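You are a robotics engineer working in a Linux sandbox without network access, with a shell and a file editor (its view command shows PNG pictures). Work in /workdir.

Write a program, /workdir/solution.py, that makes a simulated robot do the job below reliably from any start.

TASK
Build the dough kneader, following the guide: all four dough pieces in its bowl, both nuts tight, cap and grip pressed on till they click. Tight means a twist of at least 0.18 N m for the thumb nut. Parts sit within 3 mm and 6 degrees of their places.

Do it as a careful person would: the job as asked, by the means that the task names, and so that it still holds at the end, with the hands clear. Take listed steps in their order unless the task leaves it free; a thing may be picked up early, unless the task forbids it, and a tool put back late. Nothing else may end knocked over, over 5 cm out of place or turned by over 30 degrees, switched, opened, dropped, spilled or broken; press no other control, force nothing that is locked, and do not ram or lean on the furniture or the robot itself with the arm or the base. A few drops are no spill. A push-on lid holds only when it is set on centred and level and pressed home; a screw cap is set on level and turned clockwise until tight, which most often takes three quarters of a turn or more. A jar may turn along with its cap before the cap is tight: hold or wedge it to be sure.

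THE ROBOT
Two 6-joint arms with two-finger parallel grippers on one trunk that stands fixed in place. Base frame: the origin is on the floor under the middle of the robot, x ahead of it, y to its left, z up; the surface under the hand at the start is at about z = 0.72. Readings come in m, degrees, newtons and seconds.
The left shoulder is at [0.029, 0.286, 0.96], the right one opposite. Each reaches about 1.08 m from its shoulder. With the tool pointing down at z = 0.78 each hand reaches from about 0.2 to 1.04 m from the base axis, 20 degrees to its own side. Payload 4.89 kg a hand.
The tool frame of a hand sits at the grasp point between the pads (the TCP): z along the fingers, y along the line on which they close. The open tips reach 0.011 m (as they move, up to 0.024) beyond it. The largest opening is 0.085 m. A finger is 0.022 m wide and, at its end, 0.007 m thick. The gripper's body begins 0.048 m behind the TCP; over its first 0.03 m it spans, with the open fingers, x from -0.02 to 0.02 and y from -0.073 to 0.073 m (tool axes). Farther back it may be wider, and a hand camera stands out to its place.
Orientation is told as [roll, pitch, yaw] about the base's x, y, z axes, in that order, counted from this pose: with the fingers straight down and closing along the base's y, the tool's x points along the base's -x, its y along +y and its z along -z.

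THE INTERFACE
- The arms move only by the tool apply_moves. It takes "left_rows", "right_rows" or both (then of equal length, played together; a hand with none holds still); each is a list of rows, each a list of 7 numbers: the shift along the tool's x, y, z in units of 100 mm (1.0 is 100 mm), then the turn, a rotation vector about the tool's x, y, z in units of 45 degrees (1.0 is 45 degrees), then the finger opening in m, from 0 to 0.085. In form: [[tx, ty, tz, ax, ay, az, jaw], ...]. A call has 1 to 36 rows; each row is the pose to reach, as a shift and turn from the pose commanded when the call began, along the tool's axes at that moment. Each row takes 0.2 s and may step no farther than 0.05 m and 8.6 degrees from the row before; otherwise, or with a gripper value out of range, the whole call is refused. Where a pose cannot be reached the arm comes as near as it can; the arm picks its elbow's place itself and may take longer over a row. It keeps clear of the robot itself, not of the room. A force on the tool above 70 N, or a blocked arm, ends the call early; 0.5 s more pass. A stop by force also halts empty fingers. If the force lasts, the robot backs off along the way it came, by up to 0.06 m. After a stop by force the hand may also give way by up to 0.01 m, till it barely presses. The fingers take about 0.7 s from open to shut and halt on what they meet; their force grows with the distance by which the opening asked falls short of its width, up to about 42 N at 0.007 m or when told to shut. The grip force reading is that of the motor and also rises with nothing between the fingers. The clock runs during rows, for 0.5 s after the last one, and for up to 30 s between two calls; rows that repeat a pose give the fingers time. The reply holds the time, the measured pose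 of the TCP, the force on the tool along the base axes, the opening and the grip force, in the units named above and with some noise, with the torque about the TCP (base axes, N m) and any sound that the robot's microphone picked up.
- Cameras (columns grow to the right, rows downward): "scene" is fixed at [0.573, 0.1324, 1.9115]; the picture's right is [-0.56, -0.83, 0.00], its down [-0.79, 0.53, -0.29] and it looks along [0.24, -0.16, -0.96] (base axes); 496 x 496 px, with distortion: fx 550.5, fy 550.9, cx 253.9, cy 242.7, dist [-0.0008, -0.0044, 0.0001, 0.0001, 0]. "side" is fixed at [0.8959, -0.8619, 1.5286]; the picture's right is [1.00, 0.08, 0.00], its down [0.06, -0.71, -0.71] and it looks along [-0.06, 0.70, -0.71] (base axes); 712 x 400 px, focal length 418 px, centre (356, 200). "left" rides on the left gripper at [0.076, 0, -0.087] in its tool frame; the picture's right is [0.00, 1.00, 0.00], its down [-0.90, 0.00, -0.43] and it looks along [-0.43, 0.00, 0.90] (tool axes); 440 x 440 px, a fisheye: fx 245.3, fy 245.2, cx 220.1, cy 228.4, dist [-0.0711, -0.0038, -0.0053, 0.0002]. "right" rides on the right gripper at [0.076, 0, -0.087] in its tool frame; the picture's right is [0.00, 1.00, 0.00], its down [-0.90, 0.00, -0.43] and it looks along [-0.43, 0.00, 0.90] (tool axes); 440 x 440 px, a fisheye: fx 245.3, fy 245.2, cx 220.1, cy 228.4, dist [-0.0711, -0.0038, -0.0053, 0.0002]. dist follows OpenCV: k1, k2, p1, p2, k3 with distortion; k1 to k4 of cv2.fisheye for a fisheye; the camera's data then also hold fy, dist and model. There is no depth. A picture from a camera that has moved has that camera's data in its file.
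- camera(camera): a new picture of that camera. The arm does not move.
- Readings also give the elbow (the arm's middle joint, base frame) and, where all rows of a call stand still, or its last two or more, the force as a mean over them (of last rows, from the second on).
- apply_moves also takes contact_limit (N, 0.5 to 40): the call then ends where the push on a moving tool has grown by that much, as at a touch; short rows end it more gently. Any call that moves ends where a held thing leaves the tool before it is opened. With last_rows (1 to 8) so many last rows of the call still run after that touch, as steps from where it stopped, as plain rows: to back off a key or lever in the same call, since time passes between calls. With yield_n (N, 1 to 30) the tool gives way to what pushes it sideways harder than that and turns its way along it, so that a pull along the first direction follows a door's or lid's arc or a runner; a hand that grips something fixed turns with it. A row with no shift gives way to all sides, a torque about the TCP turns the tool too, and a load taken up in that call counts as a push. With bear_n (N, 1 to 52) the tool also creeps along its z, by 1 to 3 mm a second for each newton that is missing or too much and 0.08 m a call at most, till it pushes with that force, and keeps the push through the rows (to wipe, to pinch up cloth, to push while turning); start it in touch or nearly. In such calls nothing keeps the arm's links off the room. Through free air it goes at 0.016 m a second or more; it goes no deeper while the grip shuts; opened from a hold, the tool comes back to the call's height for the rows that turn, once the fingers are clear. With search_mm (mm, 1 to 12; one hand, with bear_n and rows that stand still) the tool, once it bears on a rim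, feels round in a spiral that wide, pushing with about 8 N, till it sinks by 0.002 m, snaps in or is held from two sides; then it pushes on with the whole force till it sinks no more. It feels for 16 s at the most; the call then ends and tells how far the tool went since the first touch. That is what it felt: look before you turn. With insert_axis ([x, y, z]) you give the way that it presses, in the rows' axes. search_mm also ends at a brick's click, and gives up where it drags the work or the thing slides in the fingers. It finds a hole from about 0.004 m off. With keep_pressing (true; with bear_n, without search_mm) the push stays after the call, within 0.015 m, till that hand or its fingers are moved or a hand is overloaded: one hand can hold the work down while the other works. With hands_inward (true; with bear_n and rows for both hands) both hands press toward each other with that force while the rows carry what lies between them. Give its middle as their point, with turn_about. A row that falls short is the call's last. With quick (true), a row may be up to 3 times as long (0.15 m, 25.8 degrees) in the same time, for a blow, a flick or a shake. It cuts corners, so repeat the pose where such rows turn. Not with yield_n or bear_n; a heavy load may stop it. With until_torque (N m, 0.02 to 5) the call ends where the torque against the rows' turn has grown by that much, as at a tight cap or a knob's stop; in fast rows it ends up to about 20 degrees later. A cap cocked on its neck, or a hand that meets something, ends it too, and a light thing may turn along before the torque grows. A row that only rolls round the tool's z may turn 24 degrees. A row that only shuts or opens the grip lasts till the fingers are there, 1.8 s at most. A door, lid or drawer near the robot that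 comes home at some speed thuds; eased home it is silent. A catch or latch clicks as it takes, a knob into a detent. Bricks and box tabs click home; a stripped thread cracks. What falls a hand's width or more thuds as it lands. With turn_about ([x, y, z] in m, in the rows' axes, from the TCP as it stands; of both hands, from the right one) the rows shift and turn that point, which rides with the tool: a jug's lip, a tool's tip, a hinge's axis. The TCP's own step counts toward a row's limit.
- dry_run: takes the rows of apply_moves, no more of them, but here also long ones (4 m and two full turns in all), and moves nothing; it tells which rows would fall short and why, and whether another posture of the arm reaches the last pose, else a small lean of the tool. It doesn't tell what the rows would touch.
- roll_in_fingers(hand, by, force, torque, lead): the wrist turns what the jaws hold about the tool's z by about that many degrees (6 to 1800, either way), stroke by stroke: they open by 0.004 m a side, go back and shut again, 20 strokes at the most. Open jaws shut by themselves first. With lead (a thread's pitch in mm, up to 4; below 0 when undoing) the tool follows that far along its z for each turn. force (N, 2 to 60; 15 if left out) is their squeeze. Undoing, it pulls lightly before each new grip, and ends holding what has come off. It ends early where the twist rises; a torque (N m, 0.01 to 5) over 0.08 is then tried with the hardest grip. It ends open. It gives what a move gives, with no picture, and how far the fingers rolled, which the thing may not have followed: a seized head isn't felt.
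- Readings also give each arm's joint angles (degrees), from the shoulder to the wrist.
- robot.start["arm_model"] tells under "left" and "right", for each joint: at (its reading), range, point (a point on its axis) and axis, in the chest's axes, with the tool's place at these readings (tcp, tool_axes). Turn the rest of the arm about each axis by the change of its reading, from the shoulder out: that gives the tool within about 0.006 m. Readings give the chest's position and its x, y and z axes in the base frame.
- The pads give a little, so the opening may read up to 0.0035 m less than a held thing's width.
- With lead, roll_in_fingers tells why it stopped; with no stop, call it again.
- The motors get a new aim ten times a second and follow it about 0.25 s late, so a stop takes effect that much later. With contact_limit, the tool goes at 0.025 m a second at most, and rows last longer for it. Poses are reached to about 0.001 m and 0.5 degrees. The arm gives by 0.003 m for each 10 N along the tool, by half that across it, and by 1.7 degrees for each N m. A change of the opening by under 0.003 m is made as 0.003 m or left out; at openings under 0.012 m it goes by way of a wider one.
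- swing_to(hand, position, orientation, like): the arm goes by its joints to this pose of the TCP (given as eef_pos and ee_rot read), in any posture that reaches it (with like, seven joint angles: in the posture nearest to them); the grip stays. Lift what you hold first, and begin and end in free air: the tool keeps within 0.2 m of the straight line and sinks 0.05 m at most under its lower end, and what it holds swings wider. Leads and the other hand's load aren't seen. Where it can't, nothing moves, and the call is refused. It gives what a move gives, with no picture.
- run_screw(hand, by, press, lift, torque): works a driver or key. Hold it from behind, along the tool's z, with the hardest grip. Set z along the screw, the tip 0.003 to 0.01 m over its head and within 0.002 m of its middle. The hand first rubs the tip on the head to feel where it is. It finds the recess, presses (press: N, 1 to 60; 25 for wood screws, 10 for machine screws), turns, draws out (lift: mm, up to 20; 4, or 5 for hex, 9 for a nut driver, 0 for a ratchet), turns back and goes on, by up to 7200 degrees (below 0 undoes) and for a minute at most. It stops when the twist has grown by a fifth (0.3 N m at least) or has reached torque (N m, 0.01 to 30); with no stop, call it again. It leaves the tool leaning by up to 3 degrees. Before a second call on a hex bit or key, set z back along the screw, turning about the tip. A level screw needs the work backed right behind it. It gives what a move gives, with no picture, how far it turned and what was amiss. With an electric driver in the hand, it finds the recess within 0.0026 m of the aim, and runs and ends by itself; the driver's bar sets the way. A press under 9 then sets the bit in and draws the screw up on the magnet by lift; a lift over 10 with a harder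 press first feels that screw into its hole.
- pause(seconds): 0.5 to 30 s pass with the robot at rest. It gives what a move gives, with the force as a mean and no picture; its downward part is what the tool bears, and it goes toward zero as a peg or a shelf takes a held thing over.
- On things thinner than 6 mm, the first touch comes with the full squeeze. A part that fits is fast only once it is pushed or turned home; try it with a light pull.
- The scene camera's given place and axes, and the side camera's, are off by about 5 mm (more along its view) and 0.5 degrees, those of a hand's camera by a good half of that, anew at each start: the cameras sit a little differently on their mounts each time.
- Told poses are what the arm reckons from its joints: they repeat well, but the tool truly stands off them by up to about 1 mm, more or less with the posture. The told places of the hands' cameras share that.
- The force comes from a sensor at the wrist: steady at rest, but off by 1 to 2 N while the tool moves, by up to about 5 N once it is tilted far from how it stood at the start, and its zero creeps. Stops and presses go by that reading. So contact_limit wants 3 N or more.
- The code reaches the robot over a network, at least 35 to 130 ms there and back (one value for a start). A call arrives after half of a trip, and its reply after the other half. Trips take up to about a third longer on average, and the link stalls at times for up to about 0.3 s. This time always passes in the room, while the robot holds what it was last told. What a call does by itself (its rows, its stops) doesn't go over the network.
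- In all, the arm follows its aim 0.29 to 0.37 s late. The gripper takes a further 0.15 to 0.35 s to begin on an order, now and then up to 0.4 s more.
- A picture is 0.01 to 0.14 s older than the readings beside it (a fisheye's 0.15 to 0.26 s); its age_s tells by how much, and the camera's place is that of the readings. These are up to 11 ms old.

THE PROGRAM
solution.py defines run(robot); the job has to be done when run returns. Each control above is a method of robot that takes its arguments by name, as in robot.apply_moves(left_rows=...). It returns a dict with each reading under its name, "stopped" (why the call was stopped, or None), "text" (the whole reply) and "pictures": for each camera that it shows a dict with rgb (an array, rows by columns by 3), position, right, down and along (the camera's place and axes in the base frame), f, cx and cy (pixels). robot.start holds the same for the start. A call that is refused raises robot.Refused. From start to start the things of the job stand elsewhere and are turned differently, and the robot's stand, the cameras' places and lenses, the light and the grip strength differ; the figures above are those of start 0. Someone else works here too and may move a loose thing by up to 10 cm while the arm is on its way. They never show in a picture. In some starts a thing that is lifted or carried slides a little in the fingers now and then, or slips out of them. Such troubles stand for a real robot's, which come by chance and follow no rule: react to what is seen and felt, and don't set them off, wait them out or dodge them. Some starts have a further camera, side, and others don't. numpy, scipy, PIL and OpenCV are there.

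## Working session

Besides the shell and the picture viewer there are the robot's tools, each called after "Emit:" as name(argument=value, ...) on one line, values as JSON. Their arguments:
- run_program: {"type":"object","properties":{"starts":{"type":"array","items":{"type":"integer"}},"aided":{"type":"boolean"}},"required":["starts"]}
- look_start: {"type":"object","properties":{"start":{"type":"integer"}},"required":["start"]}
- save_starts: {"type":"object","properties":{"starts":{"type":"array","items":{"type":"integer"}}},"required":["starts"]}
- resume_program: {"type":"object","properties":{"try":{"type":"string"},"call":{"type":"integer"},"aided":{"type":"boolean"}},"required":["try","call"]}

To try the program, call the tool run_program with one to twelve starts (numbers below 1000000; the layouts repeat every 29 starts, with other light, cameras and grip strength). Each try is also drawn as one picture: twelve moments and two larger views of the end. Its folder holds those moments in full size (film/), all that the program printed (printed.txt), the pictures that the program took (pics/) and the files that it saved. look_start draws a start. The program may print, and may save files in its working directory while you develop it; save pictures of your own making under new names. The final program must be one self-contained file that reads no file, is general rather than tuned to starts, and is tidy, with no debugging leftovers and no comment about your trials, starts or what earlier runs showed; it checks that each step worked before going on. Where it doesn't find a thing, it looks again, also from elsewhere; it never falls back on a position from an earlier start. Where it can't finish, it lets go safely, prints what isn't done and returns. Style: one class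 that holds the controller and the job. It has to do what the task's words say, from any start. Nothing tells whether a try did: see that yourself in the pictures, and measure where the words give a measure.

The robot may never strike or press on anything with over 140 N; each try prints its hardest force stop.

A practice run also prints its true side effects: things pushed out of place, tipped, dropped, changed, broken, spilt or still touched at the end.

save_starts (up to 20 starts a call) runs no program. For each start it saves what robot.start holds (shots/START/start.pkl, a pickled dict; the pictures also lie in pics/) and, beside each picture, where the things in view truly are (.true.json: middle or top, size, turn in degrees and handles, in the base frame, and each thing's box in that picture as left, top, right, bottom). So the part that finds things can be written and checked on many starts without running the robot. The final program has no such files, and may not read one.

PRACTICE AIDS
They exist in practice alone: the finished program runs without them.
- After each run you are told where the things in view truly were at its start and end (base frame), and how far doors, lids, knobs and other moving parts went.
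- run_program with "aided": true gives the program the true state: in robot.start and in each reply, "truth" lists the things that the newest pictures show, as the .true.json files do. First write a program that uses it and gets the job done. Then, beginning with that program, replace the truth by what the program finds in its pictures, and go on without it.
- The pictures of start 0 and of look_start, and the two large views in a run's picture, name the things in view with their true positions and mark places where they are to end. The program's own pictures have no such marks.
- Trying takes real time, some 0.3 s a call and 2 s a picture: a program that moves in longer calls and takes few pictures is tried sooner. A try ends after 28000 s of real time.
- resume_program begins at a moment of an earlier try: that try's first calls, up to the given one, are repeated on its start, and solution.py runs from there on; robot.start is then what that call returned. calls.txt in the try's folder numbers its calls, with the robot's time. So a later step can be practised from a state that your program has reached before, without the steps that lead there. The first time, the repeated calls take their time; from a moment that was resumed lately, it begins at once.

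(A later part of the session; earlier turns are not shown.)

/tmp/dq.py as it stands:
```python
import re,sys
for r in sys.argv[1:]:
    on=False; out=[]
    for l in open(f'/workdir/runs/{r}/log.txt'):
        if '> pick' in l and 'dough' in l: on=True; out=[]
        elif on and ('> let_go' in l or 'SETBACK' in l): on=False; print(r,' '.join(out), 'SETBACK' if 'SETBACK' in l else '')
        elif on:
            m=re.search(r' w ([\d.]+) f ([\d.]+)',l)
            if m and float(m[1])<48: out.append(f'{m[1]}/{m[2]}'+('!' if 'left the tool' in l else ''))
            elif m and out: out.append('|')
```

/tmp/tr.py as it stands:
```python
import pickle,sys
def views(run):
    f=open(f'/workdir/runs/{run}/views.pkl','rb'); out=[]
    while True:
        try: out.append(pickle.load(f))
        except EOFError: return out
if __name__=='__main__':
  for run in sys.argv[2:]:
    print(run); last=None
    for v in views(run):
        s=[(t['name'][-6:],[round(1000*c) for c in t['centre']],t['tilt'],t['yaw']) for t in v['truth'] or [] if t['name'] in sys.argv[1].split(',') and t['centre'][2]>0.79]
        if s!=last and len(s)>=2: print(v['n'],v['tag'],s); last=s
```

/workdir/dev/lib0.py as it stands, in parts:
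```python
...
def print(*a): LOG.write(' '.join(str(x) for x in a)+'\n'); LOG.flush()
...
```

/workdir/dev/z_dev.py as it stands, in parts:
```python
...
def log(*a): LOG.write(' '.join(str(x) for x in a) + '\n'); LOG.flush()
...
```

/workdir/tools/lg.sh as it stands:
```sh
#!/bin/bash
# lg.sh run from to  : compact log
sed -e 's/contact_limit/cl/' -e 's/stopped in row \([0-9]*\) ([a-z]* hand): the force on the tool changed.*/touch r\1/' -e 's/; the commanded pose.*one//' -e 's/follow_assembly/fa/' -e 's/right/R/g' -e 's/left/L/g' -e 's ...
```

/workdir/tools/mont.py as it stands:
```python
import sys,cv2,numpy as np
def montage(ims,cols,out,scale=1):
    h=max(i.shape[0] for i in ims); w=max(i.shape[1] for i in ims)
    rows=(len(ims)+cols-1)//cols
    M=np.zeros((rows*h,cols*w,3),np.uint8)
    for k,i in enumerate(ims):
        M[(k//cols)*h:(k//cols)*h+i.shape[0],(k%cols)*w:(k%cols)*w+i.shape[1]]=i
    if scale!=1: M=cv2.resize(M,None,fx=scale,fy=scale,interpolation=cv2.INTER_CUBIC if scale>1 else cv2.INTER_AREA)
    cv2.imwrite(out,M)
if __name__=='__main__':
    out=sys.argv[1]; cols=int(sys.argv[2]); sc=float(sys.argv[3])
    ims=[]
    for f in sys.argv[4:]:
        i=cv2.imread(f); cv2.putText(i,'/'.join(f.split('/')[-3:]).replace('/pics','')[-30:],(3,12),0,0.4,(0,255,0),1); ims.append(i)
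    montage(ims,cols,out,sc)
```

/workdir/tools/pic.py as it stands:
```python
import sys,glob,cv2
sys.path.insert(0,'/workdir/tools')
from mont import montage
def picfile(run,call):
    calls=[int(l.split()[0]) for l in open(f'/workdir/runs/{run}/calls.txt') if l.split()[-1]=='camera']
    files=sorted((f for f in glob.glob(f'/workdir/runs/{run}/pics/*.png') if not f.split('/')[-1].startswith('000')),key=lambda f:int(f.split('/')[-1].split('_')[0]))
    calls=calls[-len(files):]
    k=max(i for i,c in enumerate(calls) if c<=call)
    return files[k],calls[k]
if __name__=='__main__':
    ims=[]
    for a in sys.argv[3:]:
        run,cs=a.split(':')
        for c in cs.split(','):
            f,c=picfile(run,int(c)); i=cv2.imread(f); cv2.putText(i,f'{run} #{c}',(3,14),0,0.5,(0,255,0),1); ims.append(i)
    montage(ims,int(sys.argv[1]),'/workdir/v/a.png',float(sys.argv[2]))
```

Emit:
run_program(starts=[34,38,30,43,53,44], aided=true)

```text
start 34: the program ran to its end; ended at 1812 s after 662 calls; force stops 0; side effects: none; picture: runs/020_start34/film.png
truly, at the start (base frame, m): kneader base middle [0.815, -0.122, 0.798], turned -176.0 degrees; kneader bowl middle [0.882, 0.105, 0.769], turned -90.0 degrees; dough paddle middle [0.917, -0.375, 0.797], turned -90.0 degrees; dough piece middle [0.771, 0.234, 0.745], turned -63.0 degrees; dough piece middle [0.646, 0.26, 0.74], turned -67.0 degrees; dough piece middle [0.724, 0.078, 0.745], turned -101.0 degrees; dough piece middle [0.597, -0.07, 0.736], turned 37.0 degrees; cross bar middle [0.822, -0.44, 0.735], turned -90.0 degrees; brass bush middle [0.637, -0.464, 0.734], turned 25.0 degrees; crank arm middle [0.669, -0.293, 0.747], turned 44.0 degrees; thumb nut middle [0.989, -0.595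, 0.733], turned 50.0 degrees; thumb nut middle [0.918, -0.606, 0.733], turned 173.0 degrees; red cap middle [0.733, -0.512, 0.736], turned -110.0 degrees; wooden grip middle [0.906, 0.23, 0.741], turned -8.0 degrees
truly, at the end (base frame, m): kneader base middle [0.784, -0.125, 0.798], turned -177.0 degrees; kneader bowl middle [0.784, -0.124, 0.789], turned -105.0 degrees; dough paddle middle [0.785, -0.124, 0.821], turned 4.0 degrees; dough piece middle [0.802, -0.095, 0.769], turned 30.0 degrees; dough piece middle [0.77, -0.154, 0.769], turned -31.0 degrees; dough piece middle [0.753, -0.1, 0.769], turned -127.0 degrees; dough piece middle [0.815, -0.148, 0.769], turned -33.0 degrees; cross bar middle [0.784, -0.124, 0.849], turned 3.0 degrees; brass bush middle [0.784, -0.124, 0.854], turned 110.0 degrees; crank arm middle [0.815, -0.122, 0.883], turned 4.0 degrees; thumb nut middle [0.678, -0.131, 0.864], turned 119.0 degrees; thumb nut middle [0.89, -0.119, 0.864], turned -151.0 degrees; red cap middle [0.785, -0.124, 0.889], turned -77.0 degrees; wooden grip middle [0.846, -0.12, 0.901], turned -7.0 degrees; napkin middle [0.612, 0.438, 0.72], its own corners [[0.478, 0.575, 0.721], [0.474, 0.315, 0.721], [0.737, 0.307, 0.721], [0.741, 0.567, 0.722]], 100% lying open; kitchen scale tare button middle [0.225, -0.739, 0.779], slid to -0.0 (shut 0.0, open 0.002)
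truly, parts that move: kitchen scale tare button slides from 0 (shut) to 2 (open) mm: -0 at the start, -0 to -0 on the way, -0 at the end
The kneader is built.

start 38: the program ran to its end; ended at 2310 s after 840 calls; force stops 0; side effects: none; picture: runs/020_start38/film.png
truly, at the start (base frame, m): kneader base middle [0.872, -0.05, 0.798], turned -90.0 degrees; kneader bowl middle [0.917, 0.212, 0.769], turned 99.0 degrees; dough paddle middle [0.967, -0.275, 0.797], turned -90.0 degrees; dough piece middle [0.694, 0.214, 0.74], turned -42.0 degrees; dough piece middle [0.695, 0.339, 0.74], turned 15.0 degrees; dough piece middle [0.779, 0.179, 0.745], turned 57.0 degrees; dough piece middle [0.695, -0.015, 0.74], turned -121.0 degrees; cross bar middle [0.872, -0.34, 0.735], turned -90.0 degrees; brass bush middle [0.707, -0.536, 0.73], turned 82.0 degrees; crank arm middle [0.754, -0.174, 0.747], turned -97.0 degrees; thumb nut middle [1.016, -0.431, 0.738], turned -89.0 degrees; thumb nut middle [1.01, -0.484, 0.738], turned -67.0 degrees; red cap middle [0.728, -0.411, 0.736], turned 133.0 degrees; wooden grip middle [0.933, 0.436, 0.732], turned -126.0 degrees
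truly, at the end (base frame, m): kneader base middle [0.842, -0.066, 0.798], turned -74.0 degrees; kneader bowl middle [0.843, -0.065, 0.789], turned 85.0 degrees; dough paddle middle [0.844, -0.066, 0.821], turned -74.0 degrees; dough piece middle [0.815, -0.046, 0.769], turned -67.0 degrees; dough piece middle [0.869, -0.044, 0.769], turned -100.0 degrees; dough piece middle [0.879, -0.084, 0.769], turned -28.0 degrees; dough piece middle [0.822, -0.093, 0.769], turned -118.0 degrees; cross bar middle [0.843, -0.066, 0.849], turned -74.0 degrees; brass bush middle [0.844, -0.066, 0.854], turned 176.0 degrees; crank arm middle [0.852, -0.095, 0.883], turned -73.0 degrees; thumb nut middle [0.814, 0.036, 0.864], turned -61.0 degrees; thumb nut middle [0.871, -0.168, 0.864], turned -51.0 degrees; red cap middle [0.844, -0.066, 0.889], turned 169.0 degrees; wooden grip middle [0.933, 0.436, 0.732], turned -126.0 degrees; kitchen scale tare button middle [0.275, -0.639, 0.779], slid to -0.0 (shut 0.0, open 0.002); kitchen scale middle [0.33, -0.725, 0.769], turned 180.0 degrees
truly, parts that move: kitchen scale tare button slides from 0 (shut) to 2 (open) mm: -0 at the start, -0 to -0 on the way, -0 at the end
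Not done: cap, grip (it does not come to an end).

start 30: the program ran to its end; ended at 1545 s after 512 calls; force stops 0; side effects: none; picture: runs/020_start30/film.png
truly, at the start (base frame, m): kneader base middle [0.546, -0.546, 0.798], turned -135.0 degrees; kneader bowl middle [0.769, -0.408, 0.769], turned -135.0 degrees; dough paddle middle [0.454, -0.772, 0.797], turned -135.0 degrees; dough piece middle [0.694, -0.143, 0.74], turned -46.0 degrees; dough piece middle [0.764, -0.233, 0.745], turned -144.0 degrees; dough piece middle [0.623, -0.268, 0.745], turned -54.0 degrees; dough piece middle [0.493, -0.312, 0.737], turned 5.0 degrees; cross bar middle [0.341, -0.751, 0.735], turned -135.0 degrees; brass bush middle [0.109, -0.751, 0.734], turned -60.0 degrees; crank arm middle [0.35, -0.666, 0.747], turned 38.0 degrees; thumb nut middle [0.489, -0.832, 0.738], turned -62.0 degrees; thumb nut middle [0.351, -0.956, 0.738], turned -103.0 degrees; red cap middle [0.12, -0.845, 0.727], turned -68.0 degrees; wooden grip middle [0.832, -0.216, 0.741], turned 153.0 degrees; grey work board middle [0.546, -0.546, 0.724], turned -135.0 degrees
truly, at the end (base frame, m): kneader base middle [0.546, -0.546, 0.798], turned -135.0 degrees; kneader bowl middle [0.547, -0.546, 0.789], turned -151.0 degrees; dough paddle middle [0.546, -0.547, 0.821], turned -136.0 degrees; dough piece middle [0.533, -0.514, 0.769], turned -150.0 degrees; dough piece middle [0.587, -0.546, 0.769], turned -148.0 degrees; dough piece middle [0.549, -0.587, 0.769], turned -137.0 degrees; dough piece middle [0.504, -0.545, 0.77], turned 7.0 degrees; cross bar middle [0.546, -0.547, 0.849], turned 45.0 degrees; brass bush middle [0.546, -0.548, 0.854], turned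 56.0 degrees; crank arm middle [0.524, -0.57, 0.883], turned -136.0 degrees; thumb nut middle [0.621, -0.471, 0.864], turned -49.0 degrees; thumb nut middle [0.47, -0.621, 0.864], turned -76.0 degrees; red cap middle [0.545, -0.549, 0.889], turned -1.0 degrees; wooden grip middle [0.502, -0.591, 0.9], turned 106.0 degrees; grey work board middle [0.546, -0.546, 0.724], turned -135.0 degrees; kneader guide middle [0.732, -0.732, 0.853], turned -135.0 degrees
The kneader is built.

start 43: the program ran to its end; ended at 1736 s after 625 calls; force stops 0; side effects: none; picture: runs/020_start43/film.png
truly, at the start (base frame, m): kneader base middle [0.723, -0.185, 0.794], turned -5.0 degrees; kneader bowl middle [0.982, 0.105, 0.769], turned -90.0 degrees; dough paddle middle [1.017, -0.375, 0.797], turned -90.0 degrees; dough piece middle [0.661, 0.17, 0.736], turned -129.0 degrees; dough piece middle [0.797, 0.178, 0.745], turned 60.0 degrees; dough piece middle [0.822, 0.096, 0.745], turned 50.0 degrees; dough piece middle [0.811, -0.016, 0.745], turned 17.0 degrees; cross bar middle [0.914, -0.474, 0.735], turned 101.0 degrees; brass bush middle [0.738, -0.534, 0.734], turned -26.0 degrees; crank arm middle [0.763, -0.335, 0.747], turned -45.0 degrees; thumb nut middle [1.08, -0.533, 0.738], turned -42.0 degrees; thumb nut middle [1.075, -0.471, 0.738], turned -152.0 degrees; red cap middle [0.773, -0.626, 0.727], turned 143.0 degrees; wooden grip middle [0.933, 0.345, 0.732], turned -54.0 degrees
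truly, at the end (base frame, m): kneader base middle [0.726, -0.183, 0.795], turned -5.0 degrees; kneader bowl middle [0.727, -0.182, 0.786], turned -144.0 degrees; dough paddle middle [0.726, -0.182, 0.818], turned -6.0 degrees; dough piece middle [0.699, -0.152, 0.764], turned 174.0 degrees; dough piece middle [0.693, -0.205, 0.764], turned 116.0 degrees; dough piece middle [0.739, -0.217, 0.766], turned -46.0 degrees; dough piece middle [0.754, -0.154, 0.767], turned 32.0 degrees; cross bar middle [0.724, -0.182, 0.846], turned 175.0 degrees; brass bush middle [0.724, -0.182, 0.851], turned 52.0 degrees; crank arm middle [0.754, -0.186, 0.881], turned -6.0 degrees; thumb nut middle [0.617, -0.173, 0.856], turned -40.0 degrees; thumb nut middle [0.828, -0.192, 0.865], turned -159.0 degrees; red cap middle [0.724, -0.182, 0.885], turned 76.0 degrees; wooden grip middle [0.784, -0.189, 0.9], turned -101.0 degrees; kitchen scale tare button middle [0.325, -0.739, 0.779], slid to -0.0 (shut 0.0, open 0.002); napkin middle [0.711, 0.439, 0.72], its own corners [[0.578, 0.575, 0.721], [0.574, 0.315, 0.721], [0.837, 0.308, 0.721], [0.841, 0.568, 0.722]], 100% lying open
truly, parts that move: kitchen scale tare button slides from 0 (shut) to 2 (open) mm: -0 at the start, -0 to -0 on the way, -0 at the end
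The kneader is built.

start 53: the program ran to its end; ended at 1819 s after 649 calls; force stops 0; side effects: none; picture: runs/020_start53/film.png
truly, at the start (base frame, m): kneader base middle [0.822, -0.05, 0.798], turned -90.0 degrees; kneader bowl middle [0.876, 0.256, 0.769], turned 175.0 degrees; dough paddle middle [0.917, -0.275, 0.797], turned -90.0 degrees; dough piece middle [0.743, 0.326, 0.745], turned 8.0 degrees; dough piece middle [0.605, 0.233, 0.736], turned -48.0 degrees; dough piece middle [0.697, 0.193, 0.745], turned -38.0 degrees; dough piece middle [0.693, 0.057, 0.745], turned -60.0 degrees; cross bar middle [0.855, -0.332, 0.735], turned 84.0 degrees; brass bush middle [0.611, -0.349, 0.73], turned 159.0 degrees; crank arm middle [0.68, -0.159, 0.747], turned -10.0 degrees; thumb nut middle [0.98, -0.484, 0.738], turned 94.0 degrees; thumb nut middle [0.981, -0.437, 0.738], turned -64.0 degrees; red cap middle [0.678, -0.487, 0.736], turned 19.0 degrees; wooden grip middle [0.654, 0.434, 0.733], turned 139.0 degrees; orange t-shirt middle [0.843, -0.646, 0.752], its own corners (two of the hem, then the upper outer ends) [[0.764, -0.65, 0.721], [0.836, -0.642, 0.721], [0.892, -0.744, 0.721], [0.788, -0.569, 0.721]], the middle of its top edge [0.927, -0.668, 0.725], 21% lying open
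truly, at the end (base frame, m): kneader base middle [0.816, -0.063, 0.798], turned -87.0 degrees; kneader bowl middle [0.816, -0.062, 0.789], turned 143.0 degrees; dough paddle middle [0.816, -0.063, 0.821], turned -88.0 degrees; dough piece middle [0.848, -0.088, 0.769], turned -76.0 degrees; dough piece middle [0.784, -0.037, 0.769], turned -87.0 degrees; dough piece middle [0.787, -0.09, 0.769], turned 21.0 degrees; dough piece middle [0.845, -0.035, 0.769], turned 12.0 degrees; cross bar middle [0.815, -0.062, 0.849], turned 93.0 degrees; brass bush middle [0.816, -0.063, 0.854], turned -3.0 degrees; crank arm middle [0.817, -0.094, 0.883], turned -88.0 degrees; thumb nut middle [0.81, 0.043, 0.864], turned 15.0 degrees; thumb nut middle [0.821, -0.169, 0.864], turned -61.0 degrees; red cap middle [0.816, -0.064, 0.889], turned 76.0 degrees; wooden grip middle [0.819, -0.125, 0.901], turned 172.0 degrees; napkin middle [0.611, 0.539, 0.72], its own corners [[0.478, 0.675, 0.721], [0.474, 0.415, 0.721], [0.737, 0.408, 0.721], [0.741, 0.668, 0.722]], 100% lying open; kitchen scale tare button middle [0.225, -0.639, 0.779], slid to -0.0 (shut 0.0, open 0.002)
truly, parts that move: kitchen scale tare button slides from 0 (shut) to 2 (open) mm: -0 at the start, -0 to -0 on the way, -0 at the end
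The kneader is built.

start 44: the program ran to its end; ended at 2293 s after 881 calls; force stops 0; side effects: none; picture: runs/020_start44/film.png
truly, at the start (base frame, m): kneader base middle [0.718, -0.134, 0.797], turned -176.0 degrees; kneader bowl middle [0.882, 0.155, 0.769], turned -90.0 degrees; dough paddle middle [0.917, -0.325, 0.797], turned -90.0 degrees; dough piece middle [0.755, 0.265, 0.745], turned 132.0 degrees; dough piece middle [0.62, 0.235, 0.737], turned -45.0 degrees; dough piece middle [0.755, 0.147, 0.745], turned -103.0 degrees; dough piece middle [0.675, 0.071, 0.745], turned -169.0 degrees; cross bar middle [0.838, -0.382, 0.735], turned -91.0 degrees; brass bush middle [0.687, -0.424, 0.739], turned 95.0 degrees; crank arm middle [0.684, -0.303, 0.747], turned 73.0 degrees; thumb nut middle [0.995, -0.514, 0.733], turned -175.0 degrees; thumb nut middle [0.933, -0.516, 0.738], turned -14.0 degrees; red cap middle [0.684, -0.589, 0.727], turned -54.0 degrees; wooden grip middle [0.68, 0.331, 0.741], turned 171.0 degrees
truly, at the end (base frame, m): kneader base middle [0.717, -0.134, 0.797], turned -176.0 degrees; kneader bowl middle [0.717, -0.133, 0.788], turned -119.0 degrees; dough paddle middle [0.718, -0.133, 0.82], turned 6.0 degrees; dough piece middle [0.687, -0.161, 0.767], turned -180.0 degrees; dough piece middle [0.682, -0.111, 0.769], turned -80.0 degrees; dough piece middle [0.747, -0.155, 0.768], turned -118.0 degrees; dough piece middle [0.741, -0.102, 0.768], turned -76.0 degrees; cross bar middle [0.717, -0.133, 0.848], turned 4.0 degrees; brass bush middle [0.718, -0.132, 0.853], turned 144.0 degrees; crank arm middle [0.748, -0.129, 0.882], turned 6.0 degrees; thumb nut middle [0.822, -0.127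, 0.864], turned -169.0 degrees; thumb nut middle [0.611, -0.142, 0.861], turned 14.0 degrees; red cap middle [0.719, -0.132, 0.888], turned 53.0 degrees; wooden grip middle [0.779, -0.125, 0.901], turned -162.0 degrees; napkin middle [0.611, 0.489, 0.72], its own corners [[0.478, 0.625, 0.721], [0.474, 0.365, 0.721], [0.737, 0.358, 0.721], [0.741, 0.618, 0.722]], 100% lying open; kitchen scale tare button middle [0.225, -0.689, 0.779], slid to -0.0 (shut 0.0, open 0.002)
truly, parts that move: kitchen scale tare button slides from 0 (shut) to 2 (open) mm: -0 at the start, -0 to -0 on the way, -0 at the end
Not done: grip (the grip is out of reach).
```

```bash
cd /workdir; for s in 34 38 30 43 53 44; do echo "-- $s"; tools/lg.sh 020_start$s "" "" | grep -E "SETBACK|heard|Trace|END" | sed -e 's/\[.*heard/ heard/' | cut -c1-120; done
```

```text
-- 34
  SETBACK the part slipped out of the fingers
   # 558 1570s R=12 bear_n=26  heard: snap
   # 648 1775s R=12 bear_n=16  heard: snap
END call 662 t 1812 cpu 146 pics 192
-- 38
  SETBACK the bowl has moved
   # 577 1617s R=8  heard: snap
END call 840 t 2310 cpu 159 pics 218
-- 30
   # 406 1294s R=12 bear_n=26  heard: snap
   # 496 1500s R=12 bear_n=21  heard: snap
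END call 512 t 1545 cpu 120 pics 145
-- 43
   # 518 1481s R=12 bear_n=26  heard: snap
   # 610 1697s R=12 bear_n=16  heard: snap
END call 625 t 1736 cpu 129 pics 178
-- 53
   # 543 1569s R=12 bear_n=26  heard: snap
   # 635 1782s R=12 bear_n=16  heard: snap
END call 649 t 1819 cpu 140 pics 185
-- 44
   # 408 1254s R=20  heard: thud
  SETBACK the part slipped out of the fingers
   # 547 1563s R=12 bear_n=26  heard: snap
  SETBACK the part slipped out of the fingers
  SETBACK the grip is out of reach
  SETBACK the grip is out of reach
  SETBACK the grip is out of reach
  SETBACK the grip is out of reach
  SETBACK the grip is out of reach
  SETBACK the grip is out of reach
  SETBACK the grip is out of reach
  SETBACK the grip is out of reach
  SETBACK the grip is out of reach
  SETBACK the grip is out of reach
  SETBACK the grip is out of reach
  SETBACK the grip is out of reach
END call 881 t 2293 cpu 178 pics 306
```

```bash
cd /workdir && tools/lg.sh 020_start38 "> insert R cap" "" | grep -vE "camera|views till|> locate|> fa|fit fa" | head -75 | cut -c1-175
```

```text
(no output)
```

```bash
cd /workdir && tools/lg.sh 020_start38 "" "" | grep -vE "camera|views till|> locate|> fa|fit fa" > /tmp/l.txt; n=$(grep -n "heard: snap" /tmp/l.txt | head -1 | cut -d: -f1); sed -n "$((n-12)),$((n+28))p" /tmp/l.txt | cut -c1-175
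```

```text
   # 572 1604s R=5 cl=4 [843.4 -63.5 922.4] [-0.1, -0.2, 16.1] F [0.4, -0.1, -0.1] w 21.6 f 34.8  
   # 573 1606s R=12 cl=4 [843.2 -64.0 917.6] [-0.1, -0.2, 16.1] F [0.6, 0.6, 1.2] w 21.6 f 34.6 STOP touch r7
  > check_hold R
     fit check_hold cap match 0.29 score 4 moved [-0.0 -0.0 -0.0] rot [ 0.  0. -0.]
     fit check_hold cap match 0.30 score 5 moved [-0.1 -0.0 -0.1] rot [ 0.1  0.4 -0. ]
     fit check_hold cap match 0.25 score 0 moved [0.9 0.3 0.7] rot [-0.1 -0.3  0. ]
     fit check_hold cap match 0.05 score -21 moved [-0.3 -0.1 -0.2] rot [-0.1 -0.4  0. ]
     fit check_hold cap match 0.23 score -2 moved [-0.7 -0.2 -0.4] rot [ 0.  0. -0.]
     held at [843.5 -64.0 898.0] lean 0.1 yaw 31 | minus truth [0.5 0.0 1.0] tilt 0 yaw 164.0
     TRUTH moved crank [2.0 3.0 1.0] to [851.0 -94.0 882.0] -76.0 6
   # 575 1611s R=12 bear_n=8 search_mm=4 [844.1 -65.1 911.2] [0.3, 0.4, 16.1] F [-0.2, 0.5, 1.1] w 21.6 f 35.1 STOP stopped in row 12 (R hand): it sank and bears again, or is 
   # 576 1614s R=12 bear_n=26 [844.5 -64.1 907.7] [0.3, -0.1, 16.1] F [-2.8, -0.5, 24.1] w 21.6 f 34.6  
   # 577 1617s R=8 [844.6 -64.6 907.1] [0.3, 0.2, 16.1] F [0.0, -0.3, 2.7] w 21.6 f 34.7  heard: snap
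  > let_go R
     TRUTH moved crank [-2.0 -2.0 0.0] to [849.0 -95.0 883.0] -74.0 2
   # 578 1619s R=4 [844.3 -64.7 905.9] [0.3, 0.2, 16.1] F [-0.4, 0.7, -0.2] w 33.6 f 0.1  
   # 579 1620s R=4 [844.6 -64.5 925.8] [0.3, 0.2, 16.1] F [0.3, 0.5, -0.6] w 33.6 f 0.1  
== advance cap call 579 t 1620 cpu 138 pics 179
  inspect R cap placed True 0.61 at [842.3 -65.4 890.5] lean 1.5 yaw 32 | minus truth [1.3 0.6 1.5] tilt 1 yaw 168.0
  in_place cap True [ 1.2 -0.7  1.7] fast False
  > press_home R cap
   # 588 1641s R=2 cl=5 [842.3 -64.7 944.6] [-0.5, 0.2, 15.5] F [0.7, 0.4, 0.7] w 0.0 f 26.7  
   # 589 1643s R=8 cl=5 [842.7 -65.3 925.3] [0.1, -0.1, 16.0] F [0.9, 0.8, 0.2] w 0.0 f 26.4  
   # 590 1646s R=10 cl=4 [842.2 -65.3 920.4] [-0.2, -0.1, 16.0] F [0.8, 0.8, 1.5] w 0.0 f 26.5 STOP touch r10
   # 591 1649s R=12 bear_n=16 [842.4 -64.7 920.2] [-0.2, -0.4, 16.1] F [-0.1, 2.5, 16.2] w 0.0 f 25.0  
   # 592 1652s R=12 bear_n=21 [842.3 -64.4 920.1] [-0.2, -0.5, 16.1] F [-0.7, 1.7, 20.7] w 0.0 f 24.5  
   # 593 1655s R=12 bear_n=26 [842.4 -64.7 920.1] [-0.1, -0.7, 16.1] F [-1.2, 2.1, 25.4] w 0.0 f 24.6  
   # 594 1658s R=12 bear_n=31 [842.6 -64.7 920.0] [-0.1, -0.8, 16.1] F [-1.7, 2.1, 30.8] w 0.0 f 25.2  
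   # 595 1662s R=12 bear_n=37 [843.2 -64.5 919.7] [-0.1, -0.8, 16.1] F [-2.9, 1.8, 37.5] w 0.0 f 25.2  
   # 596 1665s R=12 bear_n=44 [843.4 -64.4 919.7] [-0.2, -1.0, 16.1] F [-3.3, 1.0, 43.7] w 0.0 f 25.1  
   # 597 1668s R=12 bear_n=52 [843.1 -64.5 919.6] [-0.1, -1.3, 16.1] F [-3.9, 1.1, 51.4] w 0.0 f 24.2  
   # 598 1672s R=15 [842.8 -64.9 920.3] [-0.2, -0.3, 16.1] F [-0.6, 1.1, 8.6] w 0.0 f 25.4  
   # 599 1673s R=6 [841.8 -65.7 934.9] [-0.3, -0.1, 16.0] F [0.3, 0.8, 0.0] w 0.0 f 26.9  
== advance cap call 599 t 1673 cpu 139 pics 182
  inspect R cap placed True 0.59 at [841.8 -65.7 890.2] lean 0.6 yaw 33 | minus truth [0.8 0.3 1.2] tilt 1 yaw 168.0
  in_place cap True [ 1.4 -0.9  0.8] fast False
  > press_home R cap
   # 608 1694s R=2 cl=5 [841.2 -65.6 944.8] [-0.4, 0.0, 16.1] F [-0.1, -0.2, 1.2] w 0.0 f 28.2  
   # 609 1696s R=8 cl=5 [842.1 -65.4 924.7] [0.1, 0.1, 16.1] F [-0.3, 0.6, 0.2] w 0.0 f 28.3  
   # 610 1699s R=9 cl=4 [842.3 -65.2 920.3] [-0.4, 0.0, 15.6] F [0.7, 1.0, 0.6] w 0.0 f 28.3 STOP touch r9
   # 611 1702s R=12 bear_n=16 [842.7 -64.8 919.9] [-0.2, -0.4, 15.7] F [-0.5, 1.6, 17.2] w 0.0 f 24.7  
```

```bash
cd /workdir && tools/lg.sh 020_start44 "" "" | grep -vE "camera|views till|> locate|> fa|fit fa" > /tmp/l.txt; n=$(grep -n "SETBACK the part slipped" /tmp/l.txt | sed -n 2p | cut -d: -f1); sed -n "$((n-12)),$((n+50))p" /tmp/l.txt | cut -c1-175
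```

```text
== advance grip call 556 t 1580 cpu 137 pics 174
  inspect L grip  True 0.53 at [679.8 329.7 742.8] lean 85.8 yaw 161 | minus truth [-0.2 -1.3 1.8] tilt 85 yaw 171.0
  > pick L grip
  > glance grip
     fit glance grip match 0.59 score 93 moved [0.0 0.3 0.0] rot [ 0.  -0.2 -0. ]
   # 567 1610s L=5 cl=5 [679.8 330.9 788.9] [-0.3, -11.5, 71.2] F [-0.7, -0.6, 1.8] w 38.1 f 0.0  
   # 568 1613s L=8 cl=5 [682.6 335.5 762.9] [0.2, -11.6, 70.6] F [-0.7, -0.4, 1.8] w 38.1 f 0.1  
   # 569 1614s L=4 cl=3 [681.8 335.9 760.9] [0.2, -11.6, 70.6] F [-0.5, -0.9, 1.8] w 38.1 f 0.1  
   # 570 1616s L=4 [681.7 335.8 761.1] [0.1, -12.1, 70.7] F [-0.7, -0.6, 2.2] w 26.4 f 40.9  
   # 571 1618s L=5 cl=20 [681.6 335.8 775.4] [0.1, -12.1, 70.7] F [-0.9, -0.4, 0.7] w 26.4 f 40.9  
  > set_down L
   # 572 1620s L=20 [681.6 336.7 892.2] [0.0, -11.7, 71.1] F [-0.8, -0.7, 0.6] w 0.0 f 30.7 STOP stopped in row 6 (L hand): the held thing L the tool 
  SETBACK the part slipped out of the fingers
== advance grip call 572 t 1620 cpu 140 pics 178
  inspect L grip  True 0.59 at [681.6 324.3 751.5] lean 0.0 yaw -5 | minus truth [-0.4 -0.7 1.5] tilt 0 yaw -128.0
  > pick L grip
  > glance grip
     fit glance grip match 0.62 score 83 moved [0.1 -0.2 0.0] rot [ 0. -0. -0.]
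   # 596 1673s L=5 cl=5 [673.5 323.2 806.0] [0.2, -7.7, 9.8] F [-0.5, -0.5, 1.8] w 38.4 f 0.1  
   # 597 1676s L=10 cl=5 [678.9 323.8 770.2] [-0.2, -7.4, 9.8] F [-0.9, -0.5, 1.5] w 38.4 f 0.1  
   # 598 1677s L=3 cl=3 [679.0 324.0 768.5] [-0.2, -7.4, 9.8] F [-0.5, -0.3, 1.3] w 38.4 f 0.0  
   # 599 1679s L=4 [679.0 323.9 768.6] [0.2, -7.7, 9.8] F [-1.0, -0.2, 2.1] w 26.0 f 40.4  
   # 600 1681s L=5 cl=20 [678.4 323.7 783.0] [0.2, -7.7, 9.8] F [-0.5, -0.4, 0.6] w 26.0 f 40.6  
  > insert L
  > check_hold L
     fit check_hold grip match 0.48 score 39 moved [0.1 -0.0 0.1] rot [-0.  0.  0.]
     fit check_hold grip match 0.77 score 88 moved [0.2 -0.1 0.9] rot [ 0.2 -0.8 -0. ]
     fit check_hold grip match 0.69 score 76 moved [1.1 -0.6 2.7] rot [-0.   0.1  0. ]
     fit check_hold grip match 0.17 score -15 moved [1.1 -0.5 0.7] rot [ 0.7 -2.5 -0. ]
     fit check_hold grip match 0.11 score -26 moved [-0.5 0.2 -0.6] rot [ 0.4 -1.3 -0. ]
  > glance base
     fit glance base match 0.57 score 1003 moved [0.9 -0.2 0.0] rot [-0.   0.  -0.1]
     held at [776.8 -126.1 939.1] lean 1.6 yaw -41 | minus truth [-1.2 -1.1 2.1] tilt 1 yaw -164.0
   # 603 1686s L=2 cl=5 [775.0 -125.5 954.1] [0.4, -7.5, -25.9] F [-0.9, -0.1, 0.6] w 26.0 f 41.0  
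   # 604 1688s L=5 cl=4 [775.0 -125.3 942.4] [0.4, -7.6, -25.9] F [-0.6, -0.3, 1.1] w 26.0 f 40.9  
   # 605 1692s L=20 cl=4 [775.2 -125.4 918.9] [0.4, -7.6, -25.9] F [-0.4, -0.7, 2.1] w 26.0 f 40.8 STOP touch r20
  > let_go L
   # 606 1694s L=4 [775.2 -125.4 918.9] [0.4, -7.5, -25.9] F [-0.6, -0.9, 0.8] w 38.4 f 0.0  
   # 607 1696s L=6 [771.1 -123.2 953.2] [0.4, -7.5, -25.9] F [-0.5, -0.6, 0.4] w 38.4 f 0.0  
== advance grip call 607 t 1696 cpu 147 pics 190
  inspect L grip placed True 0.58 at [777.8 -126.5 902.4] lean 1.2 yaw -42 | minus truth [-1.2 -1.5 1.4] tilt 2 yaw -162.0
  in_place grip True [ 1.  -0.3  1.9] fast False
  > press_home L grip
  SETBACK the grip is out of reach
  found base 0.51 [713.7 -135.4 798.4] 1 
  found bowl 0.51 [715.6 -134.0 788.4] 0 
  found bar 0.62 [715.6 -134.1 849.3] 1 
  found paddle 0.44 [716.3 -133.5 820.7] 1 
  found dough 0.74 [682.0 -111.4 767.6] 0 
  found dough 0.72 [739.2 -102.8 766.6] 0 
  found dough 0.67 [685.4 -162.1 763.8] 0 
  found dough 0.64 [745.7 -155.8 765.4] 0 
  found crank 0.56 [747.3 -129.6 883.6] 2 
  found nut 0.64 [608.9 -142.7 862.9] 2 
  found nut 0.64 [820.7 -127.8 866.0] 3 
  found bush 0.57 [716.6 -133.3 855.1] 1 
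  found cap 0.56 [717.8 -132.8 889.7] 1 
  found grip 0.58 [777.8 -126.5 902.4] 1 
== advance grip call 663 t 1820 cpu 152 pics 213
  inspect L grip placed True 0.60 at [777.8 -126.4 902.4] lean 1.4 yaw -39 | minus truth [-1.2 -1.4 1.4] tilt 2 yaw -162.0
  in_place grip True [ 1.1 -0.3  2.1] fast False
  > press_home L grip
  SETBACK the grip is out of reach
```

```bash
cd /workdir && show(){ tools/lg.sh $1 "" "" | grep -vE "camera|views till|> locate|> fa|fit fa|fit check" > /tmp/l.txt; n=$(grep -n "$2" /tmp/l.txt | sed -n 1p | cut -d: -f1); sed -n "$((n-$3)),$((n+$4))p" /tmp/l.txt | cut -c1-165; echo; }; show 020_start38 "SETBACK the bowl" 6 4; show 020_start34 "SETBACK the part" 9 4; show 020_start44 "SETBACK the part" 9 5; tools/lg.sh 020_start38 "> pull_base" "== advance" | grep -E "# .*s R=|TRUTH|inspect" | cut -c1-150
```

```text
== advance bowl call 122 t 298 cpu 72 pics 41
  inspect L bowl  True 0.52 at [917.0 211.0 769.3] lean 0.7 yaw 1 | minus truth [-0.0 -1.0 0.3] tilt 0 yaw 99.0
  > pick L bowl
     TRUTH moved bowl [19.0 -56.0 0.0] to [936.0 156.0 769.0] 100.0 0
  > glance bowl
     fit glance bowl match 0.04 score -266 moved [1.4 1.3 0.0] rot [0.  0.  0.4]
  SETBACK the bowl has moved
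== advance bowl call 138 t 332 cpu 75 pics 48
  inspect L bowl  False 0.52 at [917.0 211.0 769.3] lean 0.7 yaw 1 | minus truth [-19.0 55.0 0.3] tilt 0 yaw 100.0
  inspect L bowl  True 0.52 at [936.4 156.2 769.5] lean 0.4 yaw 1 | minus truth [0.4 0.2 0.5] tilt 0 yaw 100.0
  > pick L bowl

  inspect L dough  True 0.37 at [770.8 233.3 742.2] lean 0.0 yaw -1 | minus truth [-0.2 -0.7 -2.8] tilt 0 yaw -63.0
  > pick L dough
  > glance dough
     fit glance dough match 0.40 score 26 moved [0.1 0.9 0.0] rot [ 0. -0. -0.]
   # 247 574s L=6 cl=5 [770.9 233.8 788.9] [0.0, 0.0, -1.5] F [1.9, -0.4, -0.1] w 50.4 f 0.1  
   # 248 576s L=10 cl=5 [770.7 233.3 755.5] [0.0, 0.0, -1.5] F [0.6, -0.7, 0.6] w 50.4 f 0.1  
   # 249 578s L=4 cl=3 [770.7 233.2 753.4] [0.0, 0.0, -1.5] F [1.1, -0.5, 0.1] w 50.4 f 0.1  
   # 250 580s L=4 [770.7 233.2 753.7] [0.0, 0.0, -1.0] F [0.8, -0.5, 0.7] w 37.3 f 1.0  
   # 251 582s L=5 cl=20 [770.6 233.2 768.3] [0.0, 0.0, -1.0] F [1.3, -0.5, -0.1] w 36.1 f 0.5 STOP stopped in row 5 (L hand): the held thing L the tool 
  SETBACK the part slipped out of the fingers
== advance dough call 251 t 582 cpu 86 pics 84
  inspect L dough  True 0.37 at [770.4 232.9 742.3] lean 0.0 yaw 0 | minus truth [0.4 -0.1 -2.7] tilt 0 yaw -64.0
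  > pick L dough
  > glance dough

  > glance bush
     fit glance bush match 0.67 score 132 moved [0.5 -0.2 0.0] rot [ 0.  -0.   0.2]
   # 403 1243s R=6 cl=5 [687.7 -423.0 781.9] [-0.2, 0.5, -15.1] F [-0.2, -0.2, 1.2] w 45.9 f 0.1  
   # 404 1245s R=6 cl=5 [687.0 -422.8 764.5] [0.2, -0.1, -15.1] F [1.0, 0.0, 1.2] w 45.9 f 0.0  
   # 405 1246s R=3 cl=3 [687.1 -422.5 762.5] [0.2, -0.1, -15.1] F [0.3, -0.4, 1.0] w 45.9 f 0.1  
   # 406 1248s R=4 [687.7 -422.8 762.5] [0.0, 0.0, -15.1] F [0.5, 0.3, 0.6] w 32.5 f 41.0  
   # 407 1250s R=5 cl=20 [687.6 -422.7 778.0] [0.0, 0.0, -15.1] F [0.2, 0.0, -0.2] w 32.5 f 41.0  
  > insert R
   # 408 1254s R=20 [724.1 -218.9 925.8] [-0.3, 0.0, 62.9] F [-0.1, -0.3, 0.9] w 0.0 f 30.4 STOP stopped in row 18 (R hand): the held thing L the tool heard: thud
  SETBACK the part slipped out of the fingers
== advance bush call 408 t 1254 cpu 101 pics 129
  inspect R bush  True 0.45 at [779.6 -226.3 740.4] lean 178.8 yaw -0 | minus truth [0.6 1.7 1.4] tilt 180 yaw 92.0
  > pick R bush
  > glance bush
     fit glance bush match 0.61 score 153 moved [0.2 -0.6 0.0] rot [0.  0.  0.3]

   # 100 238s R=18 cl=5 [833.7 45.6 819.3] [0.0, -45.4, 14.9] F [1.0, 2.2, 1.4] w 46.4 f 0.1  
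   # 101 241s R=14 cl=5 [868.0 54.9 784.7] [-0.2, -45.0, 15.4] F [1.3, 3.2, 2.7] w 46.4 f 0.1  
   # 102 243s R=4 [868.1 54.4 784.6] [-0.4, -45.0, 15.4] F [2.0, 1.1, 2.9] w 17.6 f 34.4  
   # 103 245s R=5 cl=20 [868.1 54.4 784.7] [-0.5, -44.8, 15.4] F [3.5, 0.6, -2.5] w 17.6 f 35.2  
     TRUTH moved base [-32.0 -16.0 0.0] to [840.0 -66.0 798.0] -74.0 0
   # 104 250s R=23 cl=25 [806.5 34.8 785.4] [0.3, -44.9, 15.3] F [4.0, 8.0, -6.4] w 18.0 f 34.5  
   # 105 251s R=2 [806.3 34.8 785.4] [0.3, -44.9, 15.2] F [4.1, 6.6, -4.4] w 18.0 f 35.4  
   # 106 254s R=4 [806.3 34.8 785.4] [0.2, -44.9, 15.2] F [1.5, 2.9, 2.2] w 46.4 f 0.0  
   # 107 256s R=9 [772.2 23.0 824.4] [0.8, -45.0, 14.4] F [2.4, 2.4, 1.6] w 46.4 f 0.1  
  inspect R base  True 0.52 at [840.5 -65.1 798.0] lean 0.6 yaw 106 | minus truth [0.5 0.9 0.0] tilt 0 yaw -74.0
```

```bash
cd /workdir && python /tmp/dq.py 020_start34 020_start38 020_start30 020_start43 020_start53 020_start44 | cut -c5-90; cat > tools/matches.py <<'E'
import re,sys,collections
for r in sys.argv[1:]:
    d=collections.defaultdict(list)
    for l in open(f'/workdir/runs/{r}/log.txt'):
        m=re.match(r'  inspect \w+ (\w+) (placed)? ?(True|False) ([\d.]+)',l)
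        if m: d[m[1]+('*' if m[2] else '')].append(float(m[4]) if m[3]=='True' else 0)
        m=re.match(r' +fit glance (\w+) match ([\d.]+)',l)
        if m: d['g:'+m[1]].append(float(m[2]))
    print(r,' '.join(f'{k}={sorted(v)[:2]}'.replace(' ','') for k,v in d.items() if min(v)<0.45))
E
python tools/matches.py 019_start36 019_start55 020_start{34,38,30,43,53,44}; tools/lg.sh 020_start34 "" "" | grep -B6 "SETBACK the part" | head -1; tools/lg.sh 020_start34 "" "" | grep -B14 "SETBACK the part" | grep -E "views till|camera"
```

```text
start34 37.3/1.9 36.8/2.0 36.8/1.3 36.8/1.2 36.8/1.5 
start34 37.3/1.7 36.8/1.3 36.8/1.7 36.8/1.7 36.8/1.9 
start34 37.3/2.2 37.3/1.4 37.3/2.1 37.3/1.0 37.3/1.7 
start34 37.3/1.0 36.1/0.5! SETBACK
start34 36.3/1.5 36.3/1.4 36.8/1.7 36.8/1.3 36.8/1.8 
start38 36.8/1.3 36.8/1.2 36.8/1.8 36.8/0.8 36.8/1.1 
start38 36.8/1.4 36.8/1.3 36.8/1.1 36.8/0.8 36.8/1.8 
start38 36.8/2.3 36.8/2.3 36.8/1.6 36.8/2.5 36.8/1.9 
start38 37.2/1.3 37.2/1.4 37.2/1.2 37.2/1.7 37.2/1.5 
start38 37.2/2.3 37.2/1.5 37.2/2.1 37.2/1.5 37.2/1.0 
start38 37.2/1.9 37.2/1.0 37.2/1.6 37.2/1.8 37.2/1.4 
start30 36.8/0.5! | 36.0/0.3! | 33.1/3.9 33.1/4.3 33.1/4.6 33.1/4.3 33.1/4.2 
start30 36.0/2.4 36.0/2.6 36.0/2.3 36.0/2.3 36.0/2.6 
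start30 36.8/0.1! | 34.8/2.2 34.8/1.5 34.8/1.9 34.8/2.4 34.8/1.9 
start30 35.7/2.7 35.7/2.6 35.7/2.6 35.7/2.7 35.7/2.9 
start43 36.7/2.7 36.7/2.4 36.7/2.3 36.7/1.7 36.7/1.8 
start43 37.1/2.2 37.1/2.0 37.1/2.2 37.1/1.5 37.1/1.9 
start43 36.7/2.3 36.7/1.8 36.7/1.8 36.7/1.8 36.7/1.9 
start43 42.3/1.1! 36.7/1.7 36.7/1.8 36.7/1.7 36.7/1.5 
start43 37.1/1.9 37.1/2.0 37.1/1.9 37.1/1.5 37.1/1.2 
start53 36.8/0.1! | 35.7/1.9 35.7/1.7 35.7/2.1 35.7/2.0 35.7/1.5 
start53 38.3/0.0! | 35.7/2.9 35.7/2.7 35.7/2.8 35.7/3.0 35.7/3.5 
start53 36.8/1.4 36.8/1.5 36.8/1.7 36.8/2.1 36.8/2.2 
start53 36.8/0.8! | 35.7/1.8 35.7/1.9 35.7/1.2 35.7/1.5 35.7/1.5 
start53 35.7/2.1 35.7/2.2 35.7/2.7 35.7/2.8 35.7/2.3 
start44 36.3/1.5! 36.3/1.6 36.3/1.3 36.3/2.0 36.3/1.7 
start44 37.2/1.8 37.2/1.6 37.2/2.1 37.2/1.3 37.2/1.8 
start44 36.9/1.2! 36.9/1.7 36.9/1.9 36.9/1.7 36.9/1.7 
start44 37.2/2.9! 36.9/0.6 36.9/1.1 36.9/1.4 36.9/1.7 
019_start36 g:base=[0.44,0.53] crank=[0,0.47]
019_start55 base=[0,0.43] g:base=[0.35,0.43] dough=[0,0.58]
020_start34 g:base=[0.41,0.48] dough=[0.37,0.37] g:dough=[0.34,0.35] grip=[0.43,0.52]
020_start38 dough=[0.37,0.49] g:dough=[0.4,0.4] g:base=[0.32,0.47] bowl=[0,0.52] g:bowl=[0.04,0.58] dough*=[0.43,0.54]
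020_start30 g:base=[0.35,0.44]
020_start43 g:base=[0.39,0.44]
020_start53 g:base=[0.35,0.49]
020_start44 g:base=[0.4,0.49] paddle=[0.44] paddle*=[0.44] dough=[0,0.46] g:dough=[0.4,0.47] bush=[0,0.45] crank=[0.43]
     fit glance dough match 0.40 score 26 moved [0.1 0.9 0.0] rot [ 0. -0. -0.]
   views till # 244
   # 246 camera
```

```bash
cd /workdir && python tools/pic.py 4 0.75 020_start34:240,242,244,246 && cat /tmp/gb.py | head -30; tools/lg.sh 020_start44 "" "" | grep -B3 -A6 "inspect . dough  False" | cut -c1-150;  tools/lg.sh 019_start55 "" "" | grep -B3 -A4 -E "inspect . (dough|base)  False" | cut -c1-150; tools/lg.sh 019_start36 "" "" | grep -B3 -A4 -E "inspect . crank  False" | cut -c1-150
```

```text
import sys; sys.path.insert(0,'/workdir/tools'); sys.path.insert(0,'/tmp')
from full import *
from tr import views
from pic import picfile
def view_of(run,v):
    f,c=picfile(run,v['n']); assert c==v['n']
    p=dict(v['p'],rgb=cv2.imread(f)[:,:,::-1]); m=make_mount(); m.pose=v['mount']
    return make_view(p,v['tool'],v['w'],m)
if __name__=='__main__':
  for run in sys.argv[1:]:
    for v in views(run):
        if v['tag']!='check_hold': continue
        T=[(make_thing(k,p),pl,l,h) for k,p,pl,l,h in v['things']]
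        base=T[0][0]
        if np.linalg.norm((v['tool'][:3,3]-centre(base))[:2])>0.13: continue
        held=make_thing(v['held'],v['tool']@v['in_hand']); view=view_of(run,v)
        out=[]
        for off in ((0,0),(0.012,0.012),(-0.03,0.02),(0.05,-0.05)):
            S=shift(*off,0)
            firm=[make_thing(t.kind,S@t.pose) for t,pl,l,h in T if pl and not h and t.kind in FIRM]
            b=make_thing('base',S@base.pose); c=centre(b)
            fit(b,[view],(4,2),[held],np.eye(6)[:,[0,1,5]],give=(0.003,0.005),riders=firm)
            out.append(f'{b.match:.2f}/{np.linalg.norm(centre(b)-c)*1000:.1f}')
        print(run,v['n'],v['held'],*out,flush=True)
== advance dough call 184 t 437 cpu 67 pics 64
  > locate dough
   views till # 190
  inspect L dough  False 0.62 at [674.5 70.4 744.3] lean 1.7 yaw 0 | minus truth [-12.5 60.4 -0.7] tilt 0 yaw -171.0
   high views till # 199
   views till # 206
  inspect L dough  True 0.48 at [686.3 9.1 744.1] lean 0.0 yaw -1 | minus truth [-0.7 -0.9 -0.9] tilt 0 yaw -171.0
  > pick L dough
   # 208 camera
  > glance dough
   # 98 243s R=16 [755.0 -18.9 985.6] [-0.1, -25.2, -45.2] F [1.3, -1.6, 1.2] w 85.0 f 0.1
   # 100 247s R=16 [753.7 -198.9 985.4] [-0.2, -25.7, 45.0] F [-0.3, -0.6, 0.4] w 85.0 f 0.0
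   views till # 101
  inspect R base  False 0.57 at [843.5 -109.2 798.7] lean 0.2 yaw 90 | minus truth [-19.5 -6.2 0.7] tilt 0 yaw -89.0
   # 102 252s R=20 [809.7 -147.2 936.5] [3.8, 6.9, -104.8] F [-0.6, -0.6, 0.7] w 85.0 f 0.0
   # 103 254s R=6 [816.6 -136.4 927.1] [0.2, 4.6, -135.0] F [0.3, -0.8, 0.7] w 85.0 f 0.1
   # 105 258s R=14 [870.5 -137.4 926.7] [0.2, 4.9, -45.2] F [-0.5, -0.7, 0.3] w 85.0 f 0.1
   # 107 262s R=16 [872.4 -83.8 926.3] [0.1, 4.6, 59.9] F [0.1, -0.2, 0.9] w 85.0 f 0.0
--
   # 289 658s L=14 [781.1 221.7 829.8] [-0.1, -25.5, -60.0] F [-0.3, 0.3, -0.4] w 85.0 f 0.1
   # 291 662s L=15 [772.5 186.7 829.2] [0.1, -25.6, 29.9] F [-0.2, -0.2, -1.1] w 85.0 f 0.1
   views till # 292
  inspect L dough  False 0.77 at [794.0 199.5 743.4] lean 0.9 yaw 0 | minus truth [42.0 73.5 -1.6] tilt 0 yaw 134.0
   # 293 667s L=20 [769.6 173.7 915.2] [2.1, 5.9, -120.1] F [-0.3, 0.5, -0.2] w 85.0 f 0.0
   # 294 668s L=4 [767.0 171.7 927.1] [0.0, 4.4, -135.1] F [-0.6, 0.9, -0.2] w 85.0 f 0.0
   # 296 672s L=14 [820.9 172.8 926.2] [0.1, 4.4, -44.7] F [-0.8, 1.3, 0.3] w 85.0 f 0.1
   # 298 676s L=14 [822.0 226.4 927.4] [0.2, 4.6, 44.8] F [-0.5, -0.4, -0.4] w 85.0 f 0.0
== advance crank call 475 t 1400 cpu 104 pics 144
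  > locate crank
   views till # 481
  inspect R crank  False 0.57 at [726.7 -454.1 746.9] lean 179.8 yaw 162 | minus truth [-3.3 -0.1 -0.1] tilt 0 yaw 162.0
   high views till # 489
   views till # 495
  inspect R crank  True 0.47 at [728.3 -453.7 747.1] lean 0.5 yaw 162 | minus truth [-1.7 0.3 0.1] tilt 0 yaw 162.0
  > pick R crank
```

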